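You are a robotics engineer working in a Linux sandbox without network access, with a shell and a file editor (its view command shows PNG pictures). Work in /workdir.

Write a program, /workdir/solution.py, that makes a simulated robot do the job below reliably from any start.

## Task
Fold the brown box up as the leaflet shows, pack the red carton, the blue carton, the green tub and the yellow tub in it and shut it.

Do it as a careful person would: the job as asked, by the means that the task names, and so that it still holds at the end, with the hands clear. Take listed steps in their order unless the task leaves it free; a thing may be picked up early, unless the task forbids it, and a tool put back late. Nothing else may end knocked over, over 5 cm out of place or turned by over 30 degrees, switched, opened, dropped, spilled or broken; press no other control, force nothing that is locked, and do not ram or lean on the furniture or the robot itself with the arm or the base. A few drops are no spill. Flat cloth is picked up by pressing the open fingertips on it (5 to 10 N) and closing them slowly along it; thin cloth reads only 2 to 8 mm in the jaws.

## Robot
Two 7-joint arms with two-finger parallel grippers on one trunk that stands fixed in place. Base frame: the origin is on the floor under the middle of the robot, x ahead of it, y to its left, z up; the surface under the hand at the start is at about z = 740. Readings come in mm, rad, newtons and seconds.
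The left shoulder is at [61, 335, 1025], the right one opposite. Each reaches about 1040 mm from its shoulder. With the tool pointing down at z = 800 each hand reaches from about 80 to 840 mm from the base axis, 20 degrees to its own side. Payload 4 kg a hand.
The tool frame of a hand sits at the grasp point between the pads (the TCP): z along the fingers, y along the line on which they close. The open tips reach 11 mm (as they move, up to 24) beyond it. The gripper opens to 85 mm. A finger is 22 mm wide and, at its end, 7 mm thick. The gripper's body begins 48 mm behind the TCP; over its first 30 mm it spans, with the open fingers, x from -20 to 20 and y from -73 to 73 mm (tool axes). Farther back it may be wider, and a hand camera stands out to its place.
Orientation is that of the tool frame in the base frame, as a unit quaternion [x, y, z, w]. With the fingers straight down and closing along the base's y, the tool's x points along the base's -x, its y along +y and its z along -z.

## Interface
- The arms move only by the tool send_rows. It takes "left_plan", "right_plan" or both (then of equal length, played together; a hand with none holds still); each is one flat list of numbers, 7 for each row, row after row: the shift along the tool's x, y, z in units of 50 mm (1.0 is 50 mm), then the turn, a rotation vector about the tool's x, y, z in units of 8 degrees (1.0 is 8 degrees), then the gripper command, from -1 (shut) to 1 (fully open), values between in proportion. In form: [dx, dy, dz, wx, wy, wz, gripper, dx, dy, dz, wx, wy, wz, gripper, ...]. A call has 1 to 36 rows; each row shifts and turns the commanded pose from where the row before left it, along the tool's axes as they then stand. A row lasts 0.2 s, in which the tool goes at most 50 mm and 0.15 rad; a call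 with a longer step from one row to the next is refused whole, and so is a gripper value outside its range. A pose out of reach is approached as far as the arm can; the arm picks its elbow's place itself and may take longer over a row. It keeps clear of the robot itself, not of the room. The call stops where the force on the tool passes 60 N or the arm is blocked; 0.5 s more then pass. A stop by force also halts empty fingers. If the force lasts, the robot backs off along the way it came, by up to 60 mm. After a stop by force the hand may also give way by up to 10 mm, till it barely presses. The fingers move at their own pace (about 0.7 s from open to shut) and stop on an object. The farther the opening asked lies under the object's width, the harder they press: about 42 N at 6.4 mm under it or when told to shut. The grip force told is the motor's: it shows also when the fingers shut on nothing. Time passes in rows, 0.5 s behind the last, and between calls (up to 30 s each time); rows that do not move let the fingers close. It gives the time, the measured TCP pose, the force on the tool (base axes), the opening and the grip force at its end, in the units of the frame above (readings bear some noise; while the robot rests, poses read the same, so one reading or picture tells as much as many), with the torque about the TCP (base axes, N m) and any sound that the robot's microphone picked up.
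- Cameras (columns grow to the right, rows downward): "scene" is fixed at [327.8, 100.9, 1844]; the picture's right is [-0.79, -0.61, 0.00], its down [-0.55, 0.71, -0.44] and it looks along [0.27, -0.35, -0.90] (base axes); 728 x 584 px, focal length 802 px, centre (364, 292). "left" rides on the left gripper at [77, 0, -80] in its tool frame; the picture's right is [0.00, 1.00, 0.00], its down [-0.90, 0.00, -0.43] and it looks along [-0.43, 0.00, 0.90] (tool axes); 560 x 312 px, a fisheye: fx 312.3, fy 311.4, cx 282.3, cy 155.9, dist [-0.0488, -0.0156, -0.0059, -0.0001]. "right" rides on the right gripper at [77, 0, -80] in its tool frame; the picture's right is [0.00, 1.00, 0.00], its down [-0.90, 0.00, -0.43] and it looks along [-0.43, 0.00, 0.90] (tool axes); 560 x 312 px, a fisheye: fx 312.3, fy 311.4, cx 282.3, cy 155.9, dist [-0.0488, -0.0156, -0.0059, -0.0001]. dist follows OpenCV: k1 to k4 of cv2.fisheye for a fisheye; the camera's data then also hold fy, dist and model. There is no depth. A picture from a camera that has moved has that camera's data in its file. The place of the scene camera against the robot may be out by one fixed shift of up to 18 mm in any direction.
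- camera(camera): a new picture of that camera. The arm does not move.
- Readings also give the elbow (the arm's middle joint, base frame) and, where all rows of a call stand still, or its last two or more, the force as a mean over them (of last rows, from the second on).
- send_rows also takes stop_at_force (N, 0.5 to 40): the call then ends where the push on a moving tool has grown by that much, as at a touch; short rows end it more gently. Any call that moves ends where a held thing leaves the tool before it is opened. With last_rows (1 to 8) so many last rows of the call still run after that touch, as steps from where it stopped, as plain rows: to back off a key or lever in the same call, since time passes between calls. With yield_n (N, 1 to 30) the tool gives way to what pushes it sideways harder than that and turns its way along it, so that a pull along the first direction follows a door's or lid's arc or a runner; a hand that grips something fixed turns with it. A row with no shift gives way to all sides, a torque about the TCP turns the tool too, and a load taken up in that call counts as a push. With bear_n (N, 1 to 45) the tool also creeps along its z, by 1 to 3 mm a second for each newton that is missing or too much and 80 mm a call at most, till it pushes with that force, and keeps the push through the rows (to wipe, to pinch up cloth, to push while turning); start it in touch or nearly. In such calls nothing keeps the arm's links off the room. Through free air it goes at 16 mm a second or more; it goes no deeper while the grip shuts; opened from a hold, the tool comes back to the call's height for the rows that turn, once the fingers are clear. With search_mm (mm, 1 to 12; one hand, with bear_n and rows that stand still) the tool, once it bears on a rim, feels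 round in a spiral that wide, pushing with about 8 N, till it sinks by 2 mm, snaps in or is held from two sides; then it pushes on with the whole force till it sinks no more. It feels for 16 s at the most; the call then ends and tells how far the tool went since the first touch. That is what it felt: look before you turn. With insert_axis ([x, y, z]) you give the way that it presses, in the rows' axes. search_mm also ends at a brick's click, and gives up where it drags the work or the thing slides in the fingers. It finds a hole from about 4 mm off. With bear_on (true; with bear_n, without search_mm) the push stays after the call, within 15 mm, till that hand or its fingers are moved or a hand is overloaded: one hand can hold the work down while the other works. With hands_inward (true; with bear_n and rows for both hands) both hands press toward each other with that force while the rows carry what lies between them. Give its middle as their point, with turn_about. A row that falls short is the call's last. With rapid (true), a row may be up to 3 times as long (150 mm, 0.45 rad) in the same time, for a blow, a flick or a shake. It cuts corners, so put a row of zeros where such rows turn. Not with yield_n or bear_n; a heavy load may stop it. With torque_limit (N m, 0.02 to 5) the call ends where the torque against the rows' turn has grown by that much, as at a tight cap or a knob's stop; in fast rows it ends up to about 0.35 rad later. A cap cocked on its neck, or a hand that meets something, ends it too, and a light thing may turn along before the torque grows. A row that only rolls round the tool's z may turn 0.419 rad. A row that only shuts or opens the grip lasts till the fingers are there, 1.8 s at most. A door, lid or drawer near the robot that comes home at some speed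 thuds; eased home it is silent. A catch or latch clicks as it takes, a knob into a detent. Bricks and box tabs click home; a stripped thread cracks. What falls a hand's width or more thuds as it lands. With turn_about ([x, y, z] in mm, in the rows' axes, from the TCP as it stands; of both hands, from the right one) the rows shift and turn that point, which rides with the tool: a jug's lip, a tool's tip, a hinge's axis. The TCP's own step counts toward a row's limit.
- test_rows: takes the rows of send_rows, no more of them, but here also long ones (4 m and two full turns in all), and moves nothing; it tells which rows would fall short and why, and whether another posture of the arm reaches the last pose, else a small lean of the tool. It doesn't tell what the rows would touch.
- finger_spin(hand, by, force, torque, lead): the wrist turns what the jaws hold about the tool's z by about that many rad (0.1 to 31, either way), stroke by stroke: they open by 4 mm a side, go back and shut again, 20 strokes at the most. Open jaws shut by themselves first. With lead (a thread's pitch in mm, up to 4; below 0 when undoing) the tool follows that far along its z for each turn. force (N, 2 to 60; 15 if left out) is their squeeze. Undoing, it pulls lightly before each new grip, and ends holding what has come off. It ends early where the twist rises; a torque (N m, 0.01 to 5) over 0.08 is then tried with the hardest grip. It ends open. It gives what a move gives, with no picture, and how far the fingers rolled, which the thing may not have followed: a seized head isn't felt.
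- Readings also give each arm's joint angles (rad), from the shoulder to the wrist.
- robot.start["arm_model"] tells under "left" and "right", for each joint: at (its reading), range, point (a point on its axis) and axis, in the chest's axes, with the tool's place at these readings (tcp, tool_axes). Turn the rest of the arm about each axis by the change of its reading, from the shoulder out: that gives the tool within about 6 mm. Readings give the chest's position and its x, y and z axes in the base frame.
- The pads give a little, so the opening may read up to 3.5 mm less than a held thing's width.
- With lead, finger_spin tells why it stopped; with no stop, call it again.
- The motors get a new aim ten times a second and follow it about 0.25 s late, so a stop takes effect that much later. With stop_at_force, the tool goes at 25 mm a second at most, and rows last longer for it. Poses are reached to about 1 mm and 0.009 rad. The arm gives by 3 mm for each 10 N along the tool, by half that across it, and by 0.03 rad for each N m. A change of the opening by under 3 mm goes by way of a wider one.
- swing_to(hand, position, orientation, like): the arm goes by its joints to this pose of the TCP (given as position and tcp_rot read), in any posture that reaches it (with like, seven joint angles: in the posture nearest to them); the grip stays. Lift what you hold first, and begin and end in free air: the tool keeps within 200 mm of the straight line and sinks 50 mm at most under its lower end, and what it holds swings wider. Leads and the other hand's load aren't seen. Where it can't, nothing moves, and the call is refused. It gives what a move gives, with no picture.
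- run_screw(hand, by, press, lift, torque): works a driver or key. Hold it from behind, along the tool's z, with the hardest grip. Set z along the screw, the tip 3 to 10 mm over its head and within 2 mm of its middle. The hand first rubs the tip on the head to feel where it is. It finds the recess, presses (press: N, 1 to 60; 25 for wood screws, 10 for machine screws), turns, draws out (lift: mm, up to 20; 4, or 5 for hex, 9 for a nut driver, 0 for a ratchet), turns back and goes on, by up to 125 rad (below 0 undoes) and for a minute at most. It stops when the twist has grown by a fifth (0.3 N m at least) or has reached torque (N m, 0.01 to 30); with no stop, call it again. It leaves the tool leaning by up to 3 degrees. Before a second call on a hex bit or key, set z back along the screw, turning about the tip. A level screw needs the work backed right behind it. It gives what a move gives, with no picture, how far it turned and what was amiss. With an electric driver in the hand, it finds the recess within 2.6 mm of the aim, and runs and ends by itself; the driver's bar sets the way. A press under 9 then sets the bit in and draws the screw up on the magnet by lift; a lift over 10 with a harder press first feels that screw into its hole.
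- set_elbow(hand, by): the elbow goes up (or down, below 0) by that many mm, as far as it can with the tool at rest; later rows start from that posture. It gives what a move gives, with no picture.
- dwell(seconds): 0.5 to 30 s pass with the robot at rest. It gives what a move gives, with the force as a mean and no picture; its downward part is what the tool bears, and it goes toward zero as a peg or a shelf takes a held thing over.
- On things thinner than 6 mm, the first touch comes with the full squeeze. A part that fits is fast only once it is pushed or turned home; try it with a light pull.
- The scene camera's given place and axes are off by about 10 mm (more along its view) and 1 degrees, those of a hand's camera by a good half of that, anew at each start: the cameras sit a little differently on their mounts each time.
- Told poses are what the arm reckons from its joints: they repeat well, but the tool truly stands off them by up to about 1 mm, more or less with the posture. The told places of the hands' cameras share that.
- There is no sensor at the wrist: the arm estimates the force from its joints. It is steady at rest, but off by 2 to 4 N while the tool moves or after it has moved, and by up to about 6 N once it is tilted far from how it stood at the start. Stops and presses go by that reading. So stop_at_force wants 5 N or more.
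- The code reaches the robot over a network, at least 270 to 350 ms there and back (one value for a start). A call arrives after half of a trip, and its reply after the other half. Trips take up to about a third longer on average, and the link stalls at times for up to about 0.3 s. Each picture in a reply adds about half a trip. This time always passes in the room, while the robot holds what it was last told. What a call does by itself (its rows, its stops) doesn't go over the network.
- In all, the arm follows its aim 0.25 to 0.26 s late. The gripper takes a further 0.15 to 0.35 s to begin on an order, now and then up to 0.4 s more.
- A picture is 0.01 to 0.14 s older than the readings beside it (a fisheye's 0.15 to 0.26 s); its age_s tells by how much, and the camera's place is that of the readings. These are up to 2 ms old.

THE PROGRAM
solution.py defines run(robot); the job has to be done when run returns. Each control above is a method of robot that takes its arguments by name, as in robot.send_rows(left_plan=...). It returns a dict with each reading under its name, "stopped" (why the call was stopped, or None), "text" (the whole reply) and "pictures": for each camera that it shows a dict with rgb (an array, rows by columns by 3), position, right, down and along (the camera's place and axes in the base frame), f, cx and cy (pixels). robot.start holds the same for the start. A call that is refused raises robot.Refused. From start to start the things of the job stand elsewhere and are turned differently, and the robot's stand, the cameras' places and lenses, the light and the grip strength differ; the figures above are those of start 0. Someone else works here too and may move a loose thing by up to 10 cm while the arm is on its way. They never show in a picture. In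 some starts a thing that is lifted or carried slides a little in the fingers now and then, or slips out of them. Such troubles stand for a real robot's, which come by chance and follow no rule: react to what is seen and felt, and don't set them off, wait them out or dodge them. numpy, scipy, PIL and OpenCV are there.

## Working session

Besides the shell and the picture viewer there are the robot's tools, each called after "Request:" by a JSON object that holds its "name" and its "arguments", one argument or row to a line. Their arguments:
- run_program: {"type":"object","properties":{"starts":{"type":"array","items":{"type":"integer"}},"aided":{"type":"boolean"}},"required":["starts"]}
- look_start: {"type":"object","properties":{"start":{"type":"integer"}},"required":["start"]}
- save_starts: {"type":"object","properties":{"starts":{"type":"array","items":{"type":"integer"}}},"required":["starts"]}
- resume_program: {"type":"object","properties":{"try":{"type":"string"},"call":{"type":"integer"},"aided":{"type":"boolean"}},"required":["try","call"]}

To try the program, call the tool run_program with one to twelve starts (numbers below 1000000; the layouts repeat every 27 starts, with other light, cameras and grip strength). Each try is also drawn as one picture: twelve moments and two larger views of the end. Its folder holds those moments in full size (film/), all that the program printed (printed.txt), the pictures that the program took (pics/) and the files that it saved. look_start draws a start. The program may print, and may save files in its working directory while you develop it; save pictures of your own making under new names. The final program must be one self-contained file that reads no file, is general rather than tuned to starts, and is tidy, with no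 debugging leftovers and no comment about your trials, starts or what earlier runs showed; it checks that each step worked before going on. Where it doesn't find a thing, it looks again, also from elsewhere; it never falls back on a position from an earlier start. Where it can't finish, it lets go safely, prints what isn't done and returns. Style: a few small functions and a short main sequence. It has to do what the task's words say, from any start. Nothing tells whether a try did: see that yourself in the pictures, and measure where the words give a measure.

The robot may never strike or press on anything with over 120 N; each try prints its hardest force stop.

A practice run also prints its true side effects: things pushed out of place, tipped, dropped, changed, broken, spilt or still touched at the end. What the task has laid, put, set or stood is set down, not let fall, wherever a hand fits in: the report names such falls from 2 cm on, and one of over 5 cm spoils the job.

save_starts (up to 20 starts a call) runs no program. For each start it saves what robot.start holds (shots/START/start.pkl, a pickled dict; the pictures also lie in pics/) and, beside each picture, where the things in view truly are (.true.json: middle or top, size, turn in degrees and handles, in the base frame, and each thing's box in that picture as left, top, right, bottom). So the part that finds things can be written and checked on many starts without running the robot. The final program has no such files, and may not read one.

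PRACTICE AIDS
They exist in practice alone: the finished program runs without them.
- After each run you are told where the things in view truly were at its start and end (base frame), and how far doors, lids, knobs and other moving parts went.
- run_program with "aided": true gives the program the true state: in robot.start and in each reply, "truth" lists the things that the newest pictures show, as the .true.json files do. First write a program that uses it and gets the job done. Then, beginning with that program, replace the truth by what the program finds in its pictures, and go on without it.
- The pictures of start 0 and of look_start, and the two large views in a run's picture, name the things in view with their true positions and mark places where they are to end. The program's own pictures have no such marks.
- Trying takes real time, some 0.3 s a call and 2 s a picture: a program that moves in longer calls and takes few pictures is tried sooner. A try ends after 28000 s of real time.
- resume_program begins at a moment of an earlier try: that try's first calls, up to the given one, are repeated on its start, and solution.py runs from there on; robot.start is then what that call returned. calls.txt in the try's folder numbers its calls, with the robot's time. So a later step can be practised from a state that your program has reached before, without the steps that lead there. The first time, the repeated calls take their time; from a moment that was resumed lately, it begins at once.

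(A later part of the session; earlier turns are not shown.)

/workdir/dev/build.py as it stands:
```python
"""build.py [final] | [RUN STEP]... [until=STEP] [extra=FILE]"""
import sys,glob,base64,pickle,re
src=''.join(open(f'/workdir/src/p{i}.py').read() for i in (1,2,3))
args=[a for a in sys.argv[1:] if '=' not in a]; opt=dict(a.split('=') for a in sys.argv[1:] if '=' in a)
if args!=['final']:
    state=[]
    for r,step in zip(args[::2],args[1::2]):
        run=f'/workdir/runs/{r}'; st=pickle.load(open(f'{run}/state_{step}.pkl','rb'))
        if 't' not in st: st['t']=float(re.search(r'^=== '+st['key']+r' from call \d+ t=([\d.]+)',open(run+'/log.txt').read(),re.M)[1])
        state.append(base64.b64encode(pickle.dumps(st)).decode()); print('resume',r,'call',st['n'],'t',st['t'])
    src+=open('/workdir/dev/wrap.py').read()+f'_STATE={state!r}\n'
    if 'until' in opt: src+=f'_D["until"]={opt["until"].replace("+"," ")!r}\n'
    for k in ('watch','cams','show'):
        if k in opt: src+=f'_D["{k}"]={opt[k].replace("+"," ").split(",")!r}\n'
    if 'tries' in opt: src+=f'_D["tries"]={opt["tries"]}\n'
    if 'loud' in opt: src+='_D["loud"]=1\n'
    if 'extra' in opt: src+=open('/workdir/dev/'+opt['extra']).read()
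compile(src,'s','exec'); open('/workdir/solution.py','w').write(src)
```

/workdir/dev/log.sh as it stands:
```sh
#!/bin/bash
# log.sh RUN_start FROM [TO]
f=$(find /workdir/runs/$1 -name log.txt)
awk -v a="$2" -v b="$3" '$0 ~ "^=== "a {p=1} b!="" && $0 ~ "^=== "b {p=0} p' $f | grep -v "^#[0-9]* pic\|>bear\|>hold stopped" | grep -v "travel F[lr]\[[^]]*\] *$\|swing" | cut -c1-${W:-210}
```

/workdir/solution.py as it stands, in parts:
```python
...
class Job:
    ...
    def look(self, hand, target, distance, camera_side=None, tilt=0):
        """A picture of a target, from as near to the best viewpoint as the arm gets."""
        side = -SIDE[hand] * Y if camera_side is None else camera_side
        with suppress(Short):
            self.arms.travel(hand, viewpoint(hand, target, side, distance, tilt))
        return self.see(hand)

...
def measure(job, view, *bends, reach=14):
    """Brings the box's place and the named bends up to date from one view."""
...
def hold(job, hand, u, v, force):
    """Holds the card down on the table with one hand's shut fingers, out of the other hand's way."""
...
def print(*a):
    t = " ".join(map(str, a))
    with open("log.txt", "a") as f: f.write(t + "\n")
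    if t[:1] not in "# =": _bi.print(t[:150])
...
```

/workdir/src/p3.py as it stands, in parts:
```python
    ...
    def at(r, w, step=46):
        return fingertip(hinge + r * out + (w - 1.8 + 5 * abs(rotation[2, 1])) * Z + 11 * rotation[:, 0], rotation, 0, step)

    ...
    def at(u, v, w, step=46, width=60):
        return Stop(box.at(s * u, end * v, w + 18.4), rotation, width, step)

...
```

```bash
cd /workdir; sed -n 331,620p src/p3.py
```

```text
    """Lifts the front wall by the left edge of its inner part, far enough for a finger to get under it."""
    hold(job, "right", 25, 45, 42)
    for count in range(4):
        measure(job, job.look("left", job.box.at(-50, -70, 10), 300, tilt=8), "front")
        box = job.box
        if box["front"] > 30:
            return
        rotation = axes(-Z, box.way(-1, 0, 0))

        def at(u, angle, step, up=0):
            return fingertip(box.at(-u - 11, -81.5 - 84 * cos(angle), up - 1 + 84 * sin(angle)), rotation, 0, step)

        job.arms.travel("left", at(98, 0, 46, 90))
        job.arms.move({"left": [at(98, 0, 40, 9), at(98, 0, 4)] + [at(82, 0, 4)] * 3
                               + [at(82, a, 6) for a in (8, 16, 24, 35, 45, 60, 75)] + [at(82, 90, 6)] * 12
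                               + [at(82, 60, 10), at(105, 60, 10), at(115, 60, 46, 50)]})
        job.box = box.but({"front": 43})
    raise Snag("the front wall does not stay up")


def roll_inner_wall(job):
    """Pushes the front wall up with the left finger, rolls its inner part over the ears and ends on the floor."""
    box = job.box

    def at(v, w, lean, step=8):
        rotation = axes(box.way(sin(10), cos(10) * sin(lean), -cos(10) * cos(lean)), box.way(-1, 0, 0))
        return fingertip(box.at(-45, v, w) + 7 * rotation[:, 2], rotation, 0, step)

    def arc(centre, r, angle, lean):
        return at(centre[0] + r * sin(angle) - 8.5 * cos(angle), centre[1] + r * cos(angle) + 8.5 * sin(angle), lean)

    foot, top, inner = (-81.5, 1.5), (-81.5, 46.5), (-74.5, 46.5)
    first = arc(foot, 92, -62, 14)
    job.arms.travel("left", first._replace(position=first.position + box.way(0, -20, 75), step=46))
    job.arms.move({"left": [first._replace(position=first.position + box.way(0, -15, 0), step=30)]
                           + [arc(foot, *p) for p in ((87, -50, 14), (84, -35, 17), (81, -20, 21), (80, 0, 25))]
                           + [arc(top, *p) for p in ((35, 20, 25), (36, 40, 20), (38, 60, 15), (40, 80, 10))]
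                           + [arc(inner, *p) for p in ((34, 100, 0), (35, 120, -5), (36, 140, -15))]
                           + [at(-51, 17, -20, 5)] * 3 + [at(-53, 9, -20, 5)] * 3})
    job.arms.bear("left", 30)


def pinch_wall(job):
    """Squeezes the inner wall home with the right hand; rocking the hand lets the tabs ride over the floor."""
    arms, box = job.arms, job.box

    def at(w, width, step=8, lean=8):
        rotation = axes(box.way(-sin(lean), 0, -cos(lean)), box.way(1, 0, 0))
        return Stop(box.at(41, -77, w + 10) - 14 * rotation[:, 2], rotation, width, step)

    arms.travel("right", at(90, 66, 46))
    arms.move({"right": [at(30, 66, 20), at(7, 66)] + [at(7, width) for width in (40, 28, 16, 0) for _ in range(3)]})
    for _ in range(8):
        if arms.opening("right") < 11.5:
            break
        arms.move({"right": [at(8, 0, lean=lean) for lean in (12, 16, 20, 16, 12, 8, 8)]}, loaded=True)
    arms.move({"right": [at(4, 0, 2)] * 3}, loaded=True)
    arms.move({"right": [at(7, 40)] * 4 + [at(90, 40, 20)]}, loaded=True)


def press_down(job, hand, u, v, w):
    """Pushes on something about as high as the box with the shut fingers, which aim for height w."""
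    box = job.box
    rotation = axes(-Z, box.way(SIDE[hand], 0, 0))
    way = [fingertip(box.at(u, v, height), rotation, 0, step)
           for height, step in [(100, 46), (62, 20)] + [(w, 3)] * 4 + [(56, 6), (100, 46)]]
    job.arms.travel(hand, way[0])
    job.arms.move({hand: way})


def lock_front(job):
    """Rolls the front wall over the ears and presses its two tabs into their slots."""
    arms = job.arms
    hold(job, "right", 25, 45, 42)
    measure(job, job.look("left", job.box.at(-50, -70, 10), 300, tilt=8), "front")
    if job.box["front"] < 80:
        arms.clicks = 0
        roll_inner_wall(job)
        job.holding = None
        lift_off(job, "right")
        pinch_wall(job)
        rest(job, "right")
        lift_off(job, "left")
        job.box = job.box.but({"front": 90, "top": 90, "inner": 90})
    let_go(job)
    for u in (-20, 50, -53):
        measure(job, job.look("left", job.box.at(-40, -20, 10), 300), "front")
        if job.box["front"] < 80:
            raise Snag("the front wall sprang open")
        press_down(job, "left", u, -78, 30)
        if arms.clicks >= 2:
            return
    raise Snag("the tabs were not heard to click home")


def fold_wing(job, hand):
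    s, name = SIDE[hand], f"{hand} wing"
    hold(job, OTHER[hand], -s * 35, 205, 40)
    for _ in range(4):
        view = job.look(hand, job.box.at(s * 100, 190, 0), 250)
        measure(job, view)
        job.box = job.box.but({name: flute_bend(view, job.box, name, 15, 135)})
        if job.box[name] > 90:
            return
        crease(job, hand, name, 215, 36.5, 175, 6, 24)
        job.box = job.box.but({name: 100})
    raise Snag(f"the {name} does not stay up")


def fold_flap(job):
    """The flap is bent only part of the way, so that its spring holds the lid shut later."""
    hold(job, "left", -35, 205, 40)
    for _ in range(4):
        measure(job, job.look("right", job.box.at(50, 280, 0), 240, job.box.way(0, 1, 0)), "flap")
        if job.box["flap"] > 32:
            return
        crease(job, "right", "flap", 20, 37.5, 100, 0, 8)
        job.box = job.box.but({"flap": 47})
    raise Snag("the flap does not stay up")


def raise_back(job):
    """Takes the lid by its flap and stands the back wall up; it springs back part of the way."""
    hold(job, "left", -25, -25, 30)
    measure(job, job.look("right", job.box.at(50, 170, 20), 340), "back")
    box = job.box

    def at(angle, width, step, out=0, far=0):
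        way = 100 + 0.42 * angle * min(1, angle / 80)
        flap = vec(0, cos(way), sin(way))
        fold = vec(30, 81.5 + far, 1.5) + (198 - min(angle, 2)) * vec(0, cos(angle), sin(angle))
        rotation = axes(box.way(*(-flap * cos(15) - X * sin(15))), box.way(1, 0, 0))
        return Stop(box.at(*(fold + (32 + out) * flap)), rotation, width, step)

    if box["back"] < 20:
        job.arms.travel("right", at(0, 68, 46, 70, 13))
        job.arms.move({"right": [at(0, 68, 14, 0, 13)] + [at(0, width, 6) for width in [68, 40, 40] + [14] * 6 + [0, 0]]})
        if not 0.5 < job.arms.opening("right") < 7:
            raise Snag("the flap is not in the fingers")
        job.arms.move({"right": [at(a, 0, 20) for a in [10, 20, 30, 45, 60, 75, 85] + [93] * 20 + [80, 65, 52, 44]]
                                + [at(44, 60, 20)] * 2 + [at(44, 60, 20, 70)]})
        job.box = box.but({"back": 26, "lid": 15, "flap": 52})
    let_go(job)
    survey(job)
    if job.box["back"] + job.box["lid"] < 25:
        raise Snag("the lid does not stay up")


# ---------------------------------------------------------------- packing

def is_packed(job, view, name):
    item = spot_item(view, name, job.edge, TABLE + 3)
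    if not item or item.miss > 5:
        return False
    job.items[name] = item
    reach = np.abs(job.box.local(item_points(name, item.centre, item.yaw)) - vec(0, 4, 0)).max(0)
    return reach[0] < 86 and reach[1] < 72 and np.linalg.norm(item.centre - job.box.at(*SLOTS[name], 3)) < 16


def look_into_box(job):
    view = job.look("right", job.box.at(10, 0, 30), 360)
    measure(job, view)
    return view


def pack(job, name):
    """Puts an item in its place in the box; one that has slipped into it is taken up and set down again."""
    inside = is_packed(job, look_into_box(job), name)
    item = close_look(job, name)
    if grip_on(job, item, False).lack:
        if inside:
            return
        item = move_aside(job, item)
    box, (u, v) = job.box, SLOTS[name]
    via = [box.at(175, v, 0)] if (box.local(item.centre)[:2] > (175, 90)).any() else []
    carry(job, item, pick_up(job, item, False), box.at(u, v, 3), box.way(*(X if "carton" in name else Y)), via)
    if not is_packed(job, look_into_box(job), name):
        raise Snag(f"the {name} does not lie in its place")


# ---------------------------------------------------------------- shutting

def lid_point(slope, r):
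    """The v and w of the lid's outer face, r from its hinge, when it has swung up and over by slope degrees."""
    back = np.interp(slope, [0, 40, 77, 108], [0, 35, 67, 90])
    return vec(81.5 + 45 * cos(back) + r * cos(slope) + 1.5 * sin(slope),
               1.5 + 45 * sin(back) + r * sin(slope) - 1.5 * cos(slope))


def jaws(box, v, w, tilt, step, width=64):
    """The open right hand across the lid's front fold; v and w are those of its rear fingertip."""
    rotation = axes(box.way(-sin(14), cos(14) * sin(tilt), -cos(14) * cos(tilt)), box.way(1, 0, 0))
    return fingertip(box.at(14, v, w + 2.5) - 32 * rotation[:, 1] * np.sign(rotation[:, 1] @ box.way(0, 1, 0)),
                     rotation, width, step)


def backstop(box, end, u, v, w, step=46, lean=0):
    """The shut left hand with its flat side toward the box; end is -1 in front of the box and 1 behind it."""
    rotation = axes(box.way(sin(28), cos(28) * sin(lean), -cos(28) * cos(lean)), box.way(0, end, 0))
    return fingertip(box.at(u, v, w) + 11 * rotation[:, 0], rotation, 0, step)


def lower_lid(job):
    """Draws the lid over with the right hand's rear finger while the left keeps the box from sliding forward."""
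    arms, box = job.arms, job.box
    arms.swing("left", backstop(box, -1, -150, -110, 150, lean=12))
    arms.move({"left": [backstop(box, -1, *place, lean=22)
                        for place in ((-35, -115, 70), (-18, -97, 24, 25), (-18, -84, 24, 4))]})
    rotation, shift = box.frames()["lid"]
    _, v, w = box.local(rotation @ vec(0, 279.5, 0) + shift)
    arms.travel("right", jaws(box, v + 16, w + 60, 8, 46))
    way = [jaws(box, v + 16, w - 16, 8, 15)]
    for slope in np.linspace(box["back"] + box["lid"] + 6, 138, 12):
        v, w = lid_point(slope, 153) - (0, 18) if slope < 90 else lid_point(slope, np.interp(slope, [90, 162], [135, 131]))
        way.append(jaws(box, v, w, np.interp(slope, [70, 130], [8, 0]), 12))
    arms.move({"right": way})
    arms.move({"left": [backstop(box, -1, -18, -100, 24, 6, 22), backstop(box, -1, -90, -125, 40, 30, 16),
                        backstop(box, -1, -270, -70, 150)]})


def tuck_flap(job):
    """With the left hand behind the box, the right hand's front finger folds the flap in as the lid goes down."""
    arms, box = job.arms, job.box
    arms.swing("left", backstop(box, 1, -270, 80, 150))
    arms.move({"left": [backstop(box, 1, -40, 125, 70), backstop(box, 1, 12, 102, 28, 25), backstop(box, 1, 12, 84, 28, 4)]})
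    ways = {"left": [backstop(box, 1, 12, 84, 28)] * 2, "right": [jaws(box, *lid_point(a, 131), 0, 10) for a in (147, 155)]}
    for slope, ahead, tilt, squeeze in ((162, 28, 0, 0), (161, 18, 2, 3), (160, 8, 5, 7), (160, 0, 8, 10), (160, 0, 8, 10),
                                        (164, 0, 8, 10), (168, 0, 7, 9), (172, 0, 4, 4), (177, 5, 0, 0)):
        v = lid_point(slope, 153)[0] - 1.5 - ahead + 64
        w = lid_point(slope, (81.5 - v) / -cos(slope))[1]
        ways["right"].append(jaws(box, v + squeeze, w, tilt, 3))
        ways["left"].append(backstop(box, 1, 12, 83 - squeeze, 28, 3))
    with suppress(Slip):
        arms.move(ways, loaded=True)
    arms.move({"right": [jaws(box, v - 3, w, 0, 3, 72)] * 2 + [jaws(box, v - 3, w + 15, 0, 5, 72), jaws(box, v, 130, 0, 30, 72)],
               "left": [backstop(box, 1, 12, 90, 28, 4)] * 2 + [backstop(box, 1, 12, 102, 35, 8), backstop(box, 1, -60, 120, 130)]},
              loaded=True)


def shut(job):
    survey(job)
    if job.box["back"] + job.box["lid"] < 150:
        lower_lid(job)
        tuck_flap(job)
        job.box = job.box.but({"back": 87, "lid": 90})
        rest(job, "left")
        survey(job)
    if job.box["back"] + job.box["lid"] < 150:
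        raise Snag("the lid sprang open")
    job.box = job.box.but({"flap": 88})
    for w in (46, 43, 40):
        press_down(job, "right", 0, -50, w)
        measure(job, job.look("right", job.box.at(-50, 0, 45), 330, tilt=28), "lid")
        if job.box["back"] + job.box["lid"] > 174:
            return
    raise Snag("the lid does not stay down")


# ---------------------------------------------------------------- the job

def fold_pack_and_shut(job):
    stand_back(job)
    attempt(job, take_stock)
    for name in SLOTS:
        if name not in job.items or in_the_way(job, job.items[name]):
            attempt(job, put_aside, name)
    attempt(job, place_blank)
    attempt(job, calibrate, "left")
    for step, *arguments in ((fold_side, "left"), (fold_side, "right"), (fold_ears, "right"), (fold_ears, "left"),
                             (raise_front,), (lock_front,), (fold_wing, "right"), (fold_flap,), (fold_wing, "left"),
                             (raise_back,), *((pack, name) for name in SLOTS), (shut,)):
        attempt(job, step, *arguments)


def run(robot):
    job = Job(robot)
    try:
        fold_pack_and_shut(job)
        print("The box is folded, packed and shut.")
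    except Snag as snag:
        print(f"Not finished: {snag}; the steps after it are not done.")
    stand_back(job)
```

```bash
cd /workdir; grep -n "RIM_OWNER" src/*.py dev/wrap.py; ls runs | tail -15; sh dev/log.sh 070_start34 "put_aside" "place_blank" | head -70
```

```text
src/p1.py:161:RIM_OWNER = np.concatenate([[name] * len(p.rim) for name, p in PANELS.items()])
067_start17
068_start13
069_start24
070_start110
070_start111
070_start27
070_start34
070_start47
070_start48
070_start53
070_start55
070_start58
070_start67
070_start71
070_start78
=== put_aside red carton from call 20 t=45.9 cpu=1
   red carton [609.8  53.7] yaw 120 miss 1.7 err [0.8 1.7] -1 tilt 0
#28 t=63.5 put_aside>move_aside>carry>take_along Fr[-1  1  7] stopped in row 5 (right hand): touch
#29 t=67.6 put_aside>move_aside>carry>take_along er[-3 -1 -5] 
put_aside red carton: the red carton met something on its way down
   fit 0.99 box 474.7,-250.3,-70.6 err -0.3,2.7,-0.6
   red carton [ 598.5 -447. ] yaw 90 miss 15.6 err [ 2.5 -5. ] 10 tilt 0
   red carton [ 596.3 -439.4] yaw 80 miss 1.5 err [0.3 2.6] -0 tilt 0
=== put_aside blue carton from call 43 t=96.5 cpu=2
   blue carton [408.7  13.3] yaw 131 miss 1.7 err [0.7 1.3] -0 tilt 0
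#50 t=114.6 put_aside>move_aside>carry>take_along er[-2 -1 -4] 
#51 t=118.1 put_aside>move_aside>carry>take_along stopped in row 12 (right hand): touch
   blue carton [ 458.2 -598.2] yaw 56 miss 1.5 err [0.2 1.8] -0 tilt 0
```

```bash
cd /workdir; sh dev/log.sh 070_start55 "place_blank" "calibrate" | head -60; python3 -m pyflakes --version
```

```text
=== place_blank from call 53 t=109.9 cpu=2
   fit 1.00 box 642.0,-179.8,122.2 err -0.0,-0.8,0.2
   fit 0.99 box 559.1,-141.7,159.5 err 0.1,-1.7,0.5
#65 t=149.4 place_blank>drag el[ 42  -9 -77] er[-18 -29 -80]  stopped in row 24 (right hand): the force on the tool passed its limit at 60 N (the readings are from after the stop); the commanded pose is now the
place_blank : stopped in row 24 (right hand): the force on the tool passed its limit at 60 N (the readings are from after the stop); the commanded pose is now the measured one
   fit 0.99 box 525.3,-133.0,186.5 err 0.3,-1.0,0.5
   fit 0.99 box 525.3,-132.9,186.5 err 0.3,-0.9,0.5
   fit 1.00 box 488.6,-160.6,222.2 err -0.4,-1.6,0.2
   fit 1.00 box 466.2,-196.5,259.6 err -0.8,-2.5,0.6
   fit 0.97 box 461.2,-155.9,269.3 err -0.8,-2.9,0.3
python3.13: No module named pyflakes
```

```bash
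cd /workdir; f=$(find runs/070_start55 -name log.txt); grep -n "^#6[0-9] " $f | cut -c1-260; ls runs/070_start55; sed -n 60,68p runs/070_start55/calls.txt | cut -c1-300; f=$(find runs/070_start34 -name log.txt); grep -n "^#\(2[0-9]\|3[0-9]\) " $f | cut -c1-260; cat runs/070_start34/printed.txt | head
```

```text
31:#62 pic right place_blank>survey>look>see
33:#65 t=149.4 place_blank>drag el[ 42  -9 -77] er[-18 -29 -80]  stopped in row 24 (right hand): the force on the tool passed its limit at 60 N (the readings are from after the stop); the commanded pose is now the measured one
35:#67 t=157.9 stand_back>stand_back>swing  [0.169, 0.314, -0.058, 1.566, 0.023, 1.258, -1.801]
calls.txt
film
film.png
log.txt
pics
printed.txt
solution.py
state_calibrate_left.pkl
state_fold_ears_left.pkl
state_fold_ears_right.pkl
state_fold_flap.pkl
state_fold_side_left.pkl
state_fold_side_right.pkl
state_fold_wing_left.pkl
state_fold_wing_right.pkl
state_lock_front.pkl
state_pack_blue_carton.pkl
state_pack_green_tub.pkl
state_pack_red_carton.pkl
state_pack_yellow_tub.pkl
state_place_blank.pkl
state_put_aside_blue_carton.pkl
state_put_aside_green_tub.pkl
state_put_aside_red_carton.pkl
state_raise_back.pkl
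state_raise_front.pkl
state_shut.pkl
state_take_stock.pkl
60 133.3 s send_rows
61 136.9 s send_rows
62 137.1 s camera
63 140.8 s send_rows
64 143.9 s send_rows
65 149.4 s send_rows
66 152.4 s send_rows
67 157.9 s swing_to
68 158.8 s send_rows
10:#20 pic right take_stock>calibrate>look>see
14:#22 pic right put_aside>close_look>look>see
16:#28 t=63.5 put_aside>move_aside>carry>take_along Fr[-1  1  7] stopped in row 5 (right hand): touch
17:#29 t=67.6 put_aside>move_aside>carry>take_along er[-3 -1 -5] 
19:#33 t=75.3 stand_back>stand_back>swing  [0.199, 0.316, -0.01, 1.564, 0.0, 1.264, -1.777]
20:#36 t=82.6 stand_back>stand_back>swing  [-0.36, 0.367, 0.042, 1.491, -0.017, 1.285, -1.169]
21:#39 pic right survey>look>see
put_aside red carton: the red carton met something on its way down
pack red carton: stopped in row 14 (right hand): the held thing left the tool; the commanded pose is now the measured one
The box is folded, packed and shut.
end t= 824.6 calls 319
```

```bash
cd /workdir; sed -i '/^RIM_OWNER = /d' src/p1.py; python3 dev/build.py final; python3 - <<'E'
import ast,re,collections
src=open('solution.py').read(); t=ast.parse(src)
names=collections.Counter(re.findall(r'[A-Za-z_]\w*',src))
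for n in ast.walk(t):
    if isinstance(n,(ast.FunctionDef,ast.ClassDef)) and names[n.name]<2: print('unused',n.name)
    if isinstance(n,ast.Name) and isinstance(n.ctx,ast.Store) and names[n.id]<2: print('unused var',n.id,n.lineno)
    if isinstance(n,ast.FunctionDef):
        body=' '.join(ast.unparse(b) for b in n.body)
        for a in n.args.args:
            if a.arg!='self' and not re.search(r'\b'+a.arg+r'\b',body): print('unused arg',n.name,a.arg)
        st={m.id for m in ast.walk(n) if isinstance(m,ast.Name) and isinstance(m.ctx,ast.Store)}
        ld={m.id for m in ast.walk(n) if isinstance(m,ast.Name) and isinstance(m.ctx,ast.Load)}
        for s in st-ld-{'_'}: print('unused local',n.name,s)
print(max(map(len,src.split('\n'))), src.count('\n'))
print([l for l in src.split('\n') if 'open(' in l or 'truth' in l or 'pickle' in l])
E
cp solution.py /workdir/dev/final_v1.py
```

```text
unused local raise_front count
unused run
unused __getitem__
132 1322
[]
```

```bash
cd /workdir; python3 - <<'E'
import re
p='src/p3.py'; s=open(p).read()
s=s.replace('''    hold(job, "right", 25, 45, 42)
    for count in range(4):
        measure(job, job.look("left", job.box.at(-50, -70, 10), 300, tilt=8), "front")''','''    hold(job, "right", 25, 45, 42)
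    for _ in range(4):
        measure(job, job.look("left", job.box.at(-50, -70, 10), 300, tilt=8), "front")''')
open(p,'w').write(s)
E
python3 dev/build.py final; cp solution.py dev/final_v1.py; python3 -c "import solution"; tail -5 solution.py; python3 -c "print([(n,n%27) for n in range(216,243)])"
```

```text
        fold_pack_and_shut(job)
        print("The box is folded, packed and shut.")
    except Snag as snag:
        print(f"Not finished: {snag}; the steps after it are not done.")
    stand_back(job)
[(216, 0), (217, 1), (218, 2), (219, 3), (220, 4), (221, 5), (222, 6), (223, 7), (224, 8), (225, 9), (226, 10), (227, 11), (228, 12), (229, 13), (230, 14), (231, 15), (232, 16), (233, 17), (234, 18), (235, 19), (236, 20), (237, 21), (238, 22), (239, 23), (240, 24), (241, 25), (242, 26)]
```

Request:
{"name": "run_program", "arguments": {
  "starts": [216,218,220,222,224,226,228,230,232,234,236,238],
  "aided": false
}}

```text
start 216: the program ran to its end; ended at 783 s after 310 calls; force stops 0; side effects: none; picture: runs/071_start216/film.png
truly, at the start (base frame, mm): brown box middle [587.0, -235.0, 741.0], turned -82.0 degrees; red carton middle [726.0, 82.0, 756.0], turned -54.0 degrees; brown box inside top [589.0, -235.0, 743.0], turned -82.0 degrees; blue carton middle [640.0, -41.0, 756.0], turned 77.0 degrees; green tub middle [454.0, -489.0, 756.0], turned 27.0 degrees; yellow tub middle [631.0, -500.0, 756.0], turned 78.0 degrees; pivot pin middle [707.0, 462.0, 749.0], turned -90.0 degrees; ball knob middle [715.0, 392.0, 754.0], turned -90.0 degrees; red lever middle [775.0, 517.0, 756.0], turned -93.0 degrees; brown box right front ear middle [499.0, -368.0, 741.0], turned to -0.0 degrees (shut 90.0, open 0.0);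 brown box right side middle [605.0, -353.0, 741.0], turned to 0.0 degrees (shut 90.0, open 0.0); steel ram middle [870.0, 548.0, 792.0], turned -90.0 degrees; finger guard middle [870.0, 496.0, 774.0], turned -90.0 degrees; brown box inner wall middle [433.0, -258.0, 741.0], turned to 0.0 degrees (shut 90.0, open 0.0); brown box wall top middle [458.0, -254.0, 741.0], turned to -0.0 degrees (shut 90.0, open 0.0); brown box front wall middle [484.0, -250.0, 741.0], turned to -0.0 degrees (shut 90.0, open 0.0)
truly, at the end (base frame, mm): brown box middle [515.0, -163.0, 741.0], turned -90.0 degrees; red carton middle [549.0, -125.0, 759.0], turned -90.0 degrees; brown box inside top [517.0, -163.0, 743.0], turned -90.0 degrees; brown box right side middle [515.0, -260.0, 764.0], turned to 90.2 degrees (shut 90.0, open 0.0); brown box right lid wing middle [519.0, -252.0, 768.0], turned to 100.3 degrees (shut 90.0, open 0.0); brown box right back ear middle [593.0, -235.0, 764.0], turned to 89.4 degrees (shut 90.0, open 0.0); ball knob middle [715.0, 392.0, 754.0], turned -90.0 degrees; brown box left side middle [516.0, -67.0, 764.0], turned to 90.5 degrees (shut 90.0, open 0.0); brown box left lid wing middle [520.0, -74.0, 768.0], turned to 100.3 degrees (shut 90.0, open 0.0); brown box wall top middle [437.0, -163.0, 787.0], turned to 88.4 degrees (shut 90.0, open 0.0); brown box lid middle [522.0, -163.0, 785.0], turned to 93.7 degrees (shut 90.0, open 0.0); pivot pin middle [707.0, 462.0, 749.0], turned -90.0 degrees; brown box lid flap middle [445.0, -163.0, 766.0], turned to 85.9 degrees (shut 90.0, open 0.0); brown box inner wall middle [440.0, -163.0, 765.0], turned to 90.7 degrees (shut 90.0, open 0.0); brown box front wall middle [433.0, -163.0, 764.0],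 turned to 89.3 degrees (shut 90.0, open 0.0); brown box left back ear middle [594.0, -93.0, 764.0], turned to 89.4 degrees (shut 90.0, open 0.0)
truly, parts that move: brown box right front ear turns from 90 (shut) to 0 (open) degrees: -0 at the start, -78.9 to 152 on the way, 89.6 at the end; brown box right side turns from 90 (shut) to 0 (open) degrees: 0 at the start, 0 to 161.5 on the way, 90.2 at the end; brown box inner wall turns from 90 (shut) to 0 (open) degrees: 0 at the start, 0 to 108.6 on the way, 90.7 at the end; brown box wall top turns from 90 (shut) to 0 (open) degrees: -0 at the start, -0 to 98.2 on the way, 88.4 at the end; brown box front wall turns from 90 (shut) to 0 (open) degrees: -0 at the start, -0 to 90.6 on the way, 89.3 at the end; brown box right back ear turns from 90 (shut) to 0 (open) degrees: 0 at the start, -78.8 to 152.2 on the way, 89.4 at the end; brown box back wall turns from 90 (shut) to 0 (open) degrees: -0 at the start, -0.2 to 90.6 on the way, 87.3 at the end; brown box left side turns from 90 (shut) to 0 (open) degrees: 0 at the start, 0 to 161.2 on the way, 90.5 at the end
pack red carton: the red carton is not square in the fingers
The box is folded, packed and shut.

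start 218: the program ran to its end; ended at 757 s after 291 calls; force stops 0; side effects: none; picture: runs/071_start218/film.png
truly, at the start (base frame, mm): brown box middle [618.0, -242.0, 741.0], turned -69.0 degrees; red carton middle [474.0, -16.0, 756.0], turned 98.0 degrees; brown box inside top [619.0, -241.0, 743.0], turned -69.0 degrees; blue carton middle [720.0, 52.0, 756.0], turned 139.0 degrees; green tub middle [613.0, -582.0, 756.0], turned -138.0 degrees; yellow tub middle [538.0, -486.0, 756.0], turned 14.0 degrees; brown box right front ear middle [561.0, -391.0, 741.0], turned to -0.0 degrees (shut 90.0, open 0.0); brown box right side middle [661.0, -353.0, 741.0], turned to 0.0 degrees (shut 90.0, open 0.0); brown box inner wall middle [473.0, -298.0, 741.0], turned to 0.0 degrees (shut 90.0, open 0.0); brown box wall top middle [496.0, -289.0, 741.0], turned to -0.0 degrees (shut 90.0, open 0.0); brown box front wall middle [520.0, -279.0, 741.0], turned to -0.0 degrees (shut 90.0, open 0.0); brown box left side middle [575.0, -130.0, 741.0], turned to 0.0 degrees (shut 90.0, open 0.0); brown box right back ear middle [757.0, -315.0, 741.0], turned to 0.0 degrees (shut 90.0, open 0.0); brown box left back ear middle [671.0, -93.0, 741.0], turned to 0.0 degrees (shut 90.0, open 0.0); brown box left front ear middle [475.0, -169.0, 741.0], turned to -0.0 degrees (shut 90.0, open 0.0); brown box left lid wing middle [770.0, -65.0, 741.0], turned to 0.0 degrees (shut 90.0, open 0.0)
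truly, at the end (base frame, mm): brown box middle [514.0, -166.0, 741.0], turned -89.0 degrees; brown box inside top [516.0, -166.0, 743.0], turned -89.0 degrees; green tub middle [484.0, -123.0, 759.0], turned -91.0 degrees; brown box right side middle [515.0, -262.0, 764.0], turned to 90.0 degrees (shut 90.0, open 0.0); brown box right lid wing middle [520.0, -255.0, 768.0], turned to 100.4 degrees (shut 90.0, open 0.0); brown box right back ear middle [594.0, -236.0, 764.0], turned to 89.4 degrees (shut 90.0, open 0.0); ball knob middle [715.0, 392.0, 754.0], turned -90.0 degrees; brown box left side middle [513.0, -70.0, 764.0], turned to 90.5 degrees (shut 90.0, open 0.0); brown box left lid wing middle [517.0, -77.0, 768.0], turned to 100.2 degrees (shut 90.0, open 0.0); brown box wall top middle [436.0, -167.0, 787.0], turned to 90.3 degrees (shut 90.0, open 0.0); brown box lid middle [521.0, -166.0, 785.0], turned to 93.7 degrees (shut 90.0, open 0.0); pivot pin middle [707.0, 462.0, 749.0], turned -90.0 degrees; brown box lid flap middle [444.0, -167.0, 766.0], turned to 85.9 degrees (shut 90.0, open 0.0); brown box inner wall middle [440.0, -167.0, 764.0], turned to 88.8 degrees (shut 90.0, open 0.0); brown box front wall middle [432.0, -167.0, 764.0], turned to 89.3 degrees (shut 90.0, open 0.0); brown box left back ear middle [592.0, -94.0, 764.0], turned to 89.4 degrees (shut 90.0, open 0.0)
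truly, parts that move: brown box right front ear turns from 90 (shut) to 0 (open) degrees: -0 at the start, -78.9 to 152.4 on the way, 89.6 at the end; brown box right side turns from 90 (shut) to 0 (open) degrees: 0 at the start, 0 to 161.5 on the way, 90 at the end; brown box inner wall turns from 90 (shut) to 0 (open) degrees: 0 at the start, 0 to 108.2 on the way, 88.8 at the end; brown box wall top turns from 90 (shut) to 0 (open) degrees: -0 at the start, -0 to 98.1 on the way, 90.3 at the end; brown box front wall turns from 90 (shut) to 0 (open) degrees: -0 at the start, -0 to 90.5 on the way, 89.3 at the end; brown box left side turns from 90 (shut) to 0 (open) degrees: 0 at the start, 0 to 161.4 on the way, 90.5 at the end; brown box right back ear turns from 90 (shut) to 0 (open) degrees: 0 at the start, -78.9 to 152 on the way, 89.4 at the end; brown box left back ear turns from 90 (shut) to 0 (open) degrees: 0 at the start, -78.9 to 157.5 on the way, 89.4 at the end
The box is folded, packed and shut.

start 220: the program ran to its end; ended at 788 s after 298 calls; force stops 0; side effects: none; picture: runs/071_start220/film.png
truly, at the start (base frame, mm): brown box middle [624.0, -369.0, 741.0], turned -89.0 degrees; red carton middle [818.0, -115.0, 756.0], turned -120.0 degrees; brown box inside top [626.0, -369.0, 743.0], turned -89.0 degrees; blue carton middle [599.0, -6.0, 756.0], turned 117.0 degrees; green tub middle [629.0, -615.0, 756.0], turned -4.0 degrees; yellow tub middle [436.0, -528.0, 756.0], turned 18.0 degrees; brown box right front ear middle [519.0, -490.0, 741.0], turned to -0.0 degrees (shut 90.0, open 0.0); brown box right side middle [626.0, -488.0, 741.0], turned to 0.0 degrees (shut 90.0, open 0.0); brown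 box inner wall middle [469.0, -372.0, 741.0], turned to 0.0 degrees (shut 90.0, open 0.0); brown box wall top middle [494.0, -371.0, 741.0], turned to -0.0 degrees (shut 90.0, open 0.0); brown box front wall middle [520.0, -371.0, 741.0], turned to -0.0 degrees (shut 90.0, open 0.0); brown box left front ear middle [516.0, -252.0, 741.0], turned to -0.0 degrees (shut 90.0, open 0.0); brown box left side middle [623.0, -250.0, 741.0], turned to 0.0 degrees (shut 90.0, open 0.0); brown box right back ear middle [730.0, -487.0, 741.0], turned to 0.0 degrees (shut 90.0, open 0.0)
truly, at the end (base frame, mm): brown box middle [518.0, -165.0, 741.0], turned -91.0 degrees; red carton middle [550.0, -126.0, 759.0], turned -91.0 degrees; brown box inside top [520.0, -165.0, 743.0], turned -91.0 degrees; brown box right side middle [516.0, -262.0, 764.0], turned to 90.4 degrees (shut 90.0, open 0.0); brown box right lid wing middle [520.0, -254.0, 769.0], turned to 100.2 degrees (shut 90.0, open 0.0); ball knob middle [715.0, 292.0, 754.0], turned -90.0 degrees; brown box right back ear middle [595.0, -238.0, 764.0], turned to 89.4 degrees (shut 90.0, open 0.0); brown box left side middle [520.0, -69.0, 764.0], turned to 90.4 degrees (shut 90.0, open 0.0); brown box left lid wing middle [524.0, -76.0, 769.0], turned to 100.2 degrees (shut 90.0, open 0.0); brown box lid middle [525.0, -165.0, 786.0], turned to 93.4 degrees (shut 90.0, open 0.0); brown box wall top middle [439.0, -164.0, 787.0], turned to 87.6 degrees (shut 90.0, open 0.0); brown box lid flap middle [448.0, -164.0, 766.0], turned to 86.2 degrees (shut 90.0, open 0.0); brown box inner wall middle [443.0, -164.0, 765.0], turned to 91.5 degrees (shut 90.0, open 0.0); brown box front wall middle [436.0, -164.0,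 764.0], turned to 89.3 degrees (shut 90.0, open 0.0); brown box back wall middle [601.0, -167.0, 764.0], turned to 87.3 degrees (shut 90.0, open 0.0); brown box left back ear middle [598.0, -96.0, 764.0], turned to 89.4 degrees (shut 90.0, open 0.0)
truly, parts that move: brown box right front ear turns from 90 (shut) to 0 (open) degrees: -0 at the start, -78.9 to 150.1 on the way, 89.6 at the end; brown box right side turns from 90 (shut) to 0 (open) degrees: 0 at the start, 0 to 161.5 on the way, 90.4 at the end; brown box inner wall turns from 90 (shut) to 0 (open) degrees: 0 at the start, 0 to 109.1 on the way, 91.5 at the end; brown box wall top turns from 90 (shut) to 0 (open) degrees: -0 at the start, -0 to 98.1 on the way, 87.6 at the end; brown box front wall turns from 90 (shut) to 0 (open) degrees: -0 at the start, -0 to 90.6 on the way, 89.3 at the end; brown box left front ear turns from 90 (shut) to 0 (open) degrees: -0 at the start, -78.9 to 149.8 on the way, 89.6 at the end; brown box left side turns from 90 (shut) to 0 (open) degrees: 0 at the start, -0.1 to 161.2 on the way, 90.4 at the end; brown box right back ear turns from 90 (shut) to 0 (open) degrees: 0 at the start, -78.8 to 154.4 on the way, 89.4 at the end
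The box is folded, packed and shut.

start 222: the program ran to its end; ended at 746 s after 303 calls; force stops 0; side effects: none; picture: runs/071_start222/film.png
truly, at the start (base frame, mm): brown box middle [506.0, -233.0, 741.0], turned -93.0 degrees; red carton middle [529.0, -27.0, 756.0], turned -35.0 degrees; brown box inside top [508.0, -233.0, 743.0], turned -93.0 degrees; blue carton middle [752.0, 28.0, 756.0], turned 160.0 degrees; green tub middle [437.0, -500.0, 756.0], turned -42.0 degrees; yellow tub middle [684.0, -450.0, 756.0], turned 55.0 degrees; pivot pin middle [657.0, 462.0, 749.0], turned -90.0 degrees; brown box right side middle [500.0, -352.0, 741.0], turned to 0.0 degrees (shut 90.0, open 0.0); ball knob middle [665.0, 392.0, 754.0], turned -90.0 degrees; brown box right front ear middle [394.0, -346.0, 741.0], turned to -0.0 degrees (shut 90.0, open 0.0); brown box right back ear middle [604.0, -357.0, 741.0], turned to 0.0 degrees (shut 90.0, open 0.0); red lever middle [725.0, 517.0, 756.0], turned -93.0 degrees; steel ram middle [820.0, 548.0, 792.0], turned -90.0 degrees; brown box right lid wing middle [707.0, -352.0, 741.0], turned to 0.0 degrees (shut 90.0, open 0.0); finger guard middle [820.0, 496.0, 774.0], turned -90.0 degrees; wooden holder middle [820.0, 522.0, 755.0], turned -90.0 degrees
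truly, at the end (base frame, mm): brown box middle [463.0, -160.0, 741.0], turned -89.0 degrees; red carton middle [495.0, -121.0, 759.0], turned -90.0 degrees; brown box inside top [464.0, -160.0, 743.0], turned -89.0 degrees; blue carton middle [495.0, -199.0, 759.0], turned 90.0 degrees; brown box right side middle [464.0, -256.0, 764.0], turned to 90.5 degrees (shut 90.0, open 0.0); brown box right lid wing middle [468.0, -249.0, 768.0], turned to 100.3 degrees (shut 90.0, open 0.0); brown box right back ear middle [542.0, -230.0, 764.0], turned to 89.4 degrees (shut 90.0, open 0.0); brown box left side middle [462.0, -63.0, 764.0], turned to 90.1 degrees (shut 90.0, open 0.0); brown box left lid wing middle [466.0, -71.0, 768.0], turned to 100.3 degrees (shut 90.0, open 0.0); brown box lid middle [470.0, -160.0, 785.0], turned to 93.5 degrees (shut 90.0, open 0.0); brown box left back ear middle [540.0, -88.0, 764.0], turned to 89.4 degrees (shut 90.0, open 0.0); brown box wall top middle [384.0, -161.0, 786.0], turned to 93.5 degrees (shut 90.0, open 0.0); brown box back wall middle [545.0, -159.0, 764.0], turned to 87.3 degrees (shut 90.0, open 0.0); brown box lid flap middle [392.0, -160.0, 766.0], turned to 86.1 degrees (shut 90.0, open 0.0); brown box inner wall middle [388.0, -161.0, 764.0], turned to 85.6 degrees (shut 90.0, open 0.0); brown box front wall middle [381.0, -161.0, 764.0], turned to 89.4 degrees (shut 90.0, open 0.0)
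truly, parts that move: brown box right side turns from 90 (shut) to 0 (open) degrees: 0 at the start, 0 to 161.5 on the way, 90.5 at the end; brown box right front ear turns from 90 (shut) to 0 (open) degrees: -0 at the start, -78.9 to 155.4 on the way, 89.6 at the end; brown box right back ear turns from 90 (shut) to 0 (open) degrees: 0 at the start, -78.9 to 157.4 on the way, 89.4 at the end; brown box right lid wing turns from 90 (shut) to 0 (open) degrees: 0 at the start, 0 to 172 on the way, 100.3 at the end; brown box front wall turns from 90 (shut) to 0 (open) degrees: -0 at the start, -0 to 90.6 on the way, 89.4 at the end; brown box wall top turns from 90 (shut) to 0 (open) degrees: -0 at the start, -0 to 98.1 on the way, 93.5 at the end; brown box back wall turns from 90 (shut) to 0 (open) degrees: -0 at the start, -0.2 to 90.5 on the way, 87.3 at the end; brown box inner wall turns from 90 (shut) to 0 (open) degrees: -0 at the start, -0 to 108.6 on the way, 85.6 at the end
pack blue carton: stopped in row 13 (right hand): the held thing left the tool; the commanded pose is now the measured one
The box is folded, packed and shut.

start 224: the program ran to its end; ended at 800 s after 299 calls; force stops 0; side effects: none; picture: runs/071_start224/film.png
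truly, at the start (base frame, mm): brown box middle [516.0, -237.0, 741.0], turned -93.0 degrees; red carton middle [457.0, 78.0, 756.0], turned -96.0 degrees; brown box inside top [518.0, -237.0, 743.0], turned -93.0 degrees; blue carton middle [611.0, 59.0, 756.0], turned 134.0 degrees; green tub middle [567.0, -561.0, 756.0], turned 144.0 degrees; yellow tub middle [539.0, -442.0, 756.0], turned 129.0 degrees; brown box left front ear middle [415.0, -113.0, 741.0], turned to -0.0 degrees (shut 90.0, open 0.0); brown box right side middle [510.0, -356.0, 741.0], turned to 0.0 degrees (shut 90.0, open 0.0); brown box left side middle [522.0, -118.0, 741.0], turned to 0.0 degrees (shut 90.0, open 0.0); brown box right front ear middle [404.0, -350.0, 741.0], turned to -0.0 degrees (shut 90.0, open 0.0); brown box inner wall middle [361.0, -229.0, 741.0], turned to 0.0 degrees (shut 90.0, open 0.0); brown box wall top middle [386.0, -230.0, 741.0], turned to -0.0 degrees (shut 90.0, open 0.0); brown box right back ear middle [614.0, -361.0, 741.0], turned to 0.0 degrees (shut 90.0, open 0.0); brown box front wall middle [412.0, -232.0, 741.0], turned to -0.0 degrees (shut 90.0, open 0.0); brown box left back ear middle [626.0, -123.0, 741.0], turned to 0.0 degrees (shut 90.0, open 0.0); brown box right lid wing middle [717.0, -356.0, 741.0], turned to 0.0 degrees (shut 90.0, open 0.0)
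truly, at the end (base frame, mm): brown box middle [456.0, -158.0, 741.0], turned -91.0 degrees; brown box inside top [458.0, -158.0, 743.0], turned -91.0 degrees; green tub middle [425.0, -117.0, 759.0], turned -171.0 degrees; brown box right side middle [455.0, -254.0, 764.0], turned to 90.4 degrees (shut 90.0, open 0.0); brown box right lid wing middle [459.0, -247.0, 768.0], turned to 100.3 degrees (shut 90.0, open 0.0); ball knob middle [665.0, 392.0, 754.0], turned -90.0 degrees; brown box right back ear middle [534.0, -230.0, 764.0], turned to 89.4 degrees (shut 90.0, open 0.0); brown box left side middle [458.0, -61.0, 764.0], turned to 90.4 degrees (shut 90.0, open 0.0); brown box left lid wing middle [462.0, -69.0, 768.0], turned to 100.3 degrees (shut 90.0, open 0.0); brown box lid middle [463.0, -158.0, 785.0], turned to 93.7 degrees (shut 90.0, open 0.0); brown box left back ear middle [536.0, -88.0, 764.0], turned to 89.4 degrees (shut 90.0, open 0.0); brown box wall top middle [378.0, -156.0, 786.0], turned to 90.8 degrees (shut 90.0, open 0.0); brown box back wall middle [539.0, -159.0, 764.0], turned to 87.3 degrees (shut 90.0, open 0.0); brown box lid flap middle [386.0, -156.0, 766.0], turned to 85.9 degrees (shut 90.0, open 0.0); brown box inner wall middle [382.0, -156.0, 764.0], turned to 88.3 degrees (shut 90.0, open 0.0); brown box front wall middle [374.0, -156.0, 764.0], turned to 89.4 degrees (shut 90.0, open 0.0)
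truly, parts that move: brown box left front ear turns from 90 (shut) to 0 (open) degrees: -0 at the start, -78.8 to 151.6 on the way, 89.6 at the end; brown box right side turns from 90 (shut) to 0 (open) degrees: 0 at the start, 0 to 161.6 on the way, 90.4 at the end; brown box left side turns from 90 (shut) to 0 (open) degrees: 0 at the start, -0.1 to 161.4 on the way, 90.4 at the end; brown box right front ear turns from 90 (shut) to 0 (open) degrees: -0 at the start, -78.9 to 151.7 on the way, 89.6 at the end; brown box inner wall turns from 90 (shut) to 0 (open) degrees: 0 at the start, 0 to 108.2 on the way, 88.3 at the end; brown box wall top turns from 90 (shut) to 0 (open) degrees: -0 at the start, -0 to 98.2 on the way, 90.8 at the end; brown box right back ear turns from 90 (shut) to 0 (open) degrees: 0 at the start, -78.9 to 159.9 on the way, 89.4 at the end; brown box front wall turns from 90 (shut) to 0 (open) degrees: -0 at the start, -0 to 90.6 on the way, 89.4 at the end
The box is folded, packed and shut.

start 226: the program ran to its end; ended at 733 s after 291 calls; force stops 0; side effects: none; picture: runs/071_start226/film.png
truly, at the start (base frame, mm): brown box middle [603.0, -236.0, 741.0], turned -83.0 degrees; red carton middle [535.0, 3.0, 756.0], turned -127.0 degrees; brown box inside top [604.0, -236.0, 743.0], turned -83.0 degrees; blue carton middle [736.0, 53.0, 756.0], turned -110.0 degrees; green tub middle [571.0, -603.0, 756.0], turned -50.0 degrees; yellow tub middle [810.0, -410.0, 756.0], turned -7.0 degrees; brown box right front ear middle [512.0, -368.0, 741.0], turned to -0.0 degrees (shut 90.0, open 0.0); pivot pin middle [707.0, 462.0, 749.0], turned -90.0 degrees; brown box wall top middle [474.0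, -252.0, 741.0], turned to -0.0 degrees (shut 90.0, open 0.0); brown box right side middle [618.0, -354.0, 741.0], turned to 0.0 degrees (shut 90.0, open 0.0); brown box inner wall middle [448.0, -256.0, 741.0], turned to 0.0 degrees (shut 90.0, open 0.0); brown box front wall middle [499.0, -249.0, 741.0], turned to -0.0 degrees (shut 90.0, open 0.0); ball knob middle [715.0, 392.0, 754.0], turned -90.0 degrees; red lever middle [775.0, 517.0, 756.0], turned -93.0 degrees; brown box right back ear middle [721.0, -341.0, 741.0], turned to 0.0 degrees (shut 90.0, open 0.0); brown box left front ear middle [482.0, -131.0, 741.0], turned to -0.0 degrees (shut 90.0, open 0.0)
truly, at the end (base frame, mm): brown box middle [509.0, -160.0, 741.0], turned -91.0 degrees; brown box inside top [510.0, -160.0, 743.0], turned -91.0 degrees; brown box right side middle [506.0, -256.0, 764.0], turned to 90.1 degrees (shut 90.0, open 0.0); brown box right lid wing middle [511.0, -249.0, 769.0], turned to 100.3 degrees (shut 90.0, open 0.0); brown box right back ear middle [585.0, -233.0, 764.0], turned to 89.4 degrees (shut 90.0, open 0.0); ball knob middle [715.0, 392.0, 754.0], turned -90.0 degrees; brown box left side middle [511.0, -63.0, 764.0], turned to 90.1 degrees (shut 90.0, open 0.0); brown box left lid wing middle [515.0, -71.0, 769.0], turned to 100.2 degrees (shut 90.0, open 0.0); pivot pin middle [707.0, 462.0, 749.0], turned -90.0 degrees; brown box lid middle [516.0, -160.0, 786.0], turned to 93.3 degrees (shut 90.0, open 0.0); brown box wall top middle [430.0, -158.0, 787.0], turned to 90.5 degrees (shut 90.0, open 0.0); brown box lid flap middle [438.0, -158.0, 767.0], turned to 86.2 degrees (shut 90.0, open 0.0); brown box inner wall middle [434.0, -158.0, 764.0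], turned to 88.6 degrees (shut 90.0, open 0.0); brown box front wall middle [427.0, -158.0, 764.0], turned to 89.3 degrees (shut 90.0, open 0.0); brown box left back ear middle [589.0, -91.0, 764.0], turned to 89.4 degrees (shut 90.0, open 0.0); brown box back wall middle [591.0, -162.0, 764.0], turned to 87.3 degrees (shut 90.0, open 0.0)
truly, parts that move: brown box right front ear turns from 90 (shut) to 0 (open) degrees: -0 at the start, -78.9 to 151.1 on the way, 89.6 at the end; brown box wall top turns from 90 (shut) to 0 (open) degrees: -0 at the start, -0 to 97.8 on the way, 90.5 at the end; brown box right side turns from 90 (shut) to 0 (open) degrees: 0 at the start, 0 to 161.6 on the way, 90.1 at the end; brown box inner wall turns from 90 (shut) to 0 (open) degrees: 0 at the start, 0 to 109.1 on the way, 88.6 at the end; brown box front wall turns from 90 (shut) to 0 (open) degrees: -0 at the start, -0 to 89.9 on the way, 89.3 at the end; brown box right back ear turns from 90 (shut) to 0 (open) degrees: 0 at the start, -78.9 to 154.8 on the way, 89.4 at the end; brown box left front ear turns from 90 (shut) to 0 (open) degrees: -0 at the start, -78.9 to 151 on the way, 89.6 at the end; brown box back wall turns from 90 (shut) to 0 (open) degrees: -0 at the start, -0.2 to 90.6 on the way, 87.3 at the end
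The box is folded, packed and shut.

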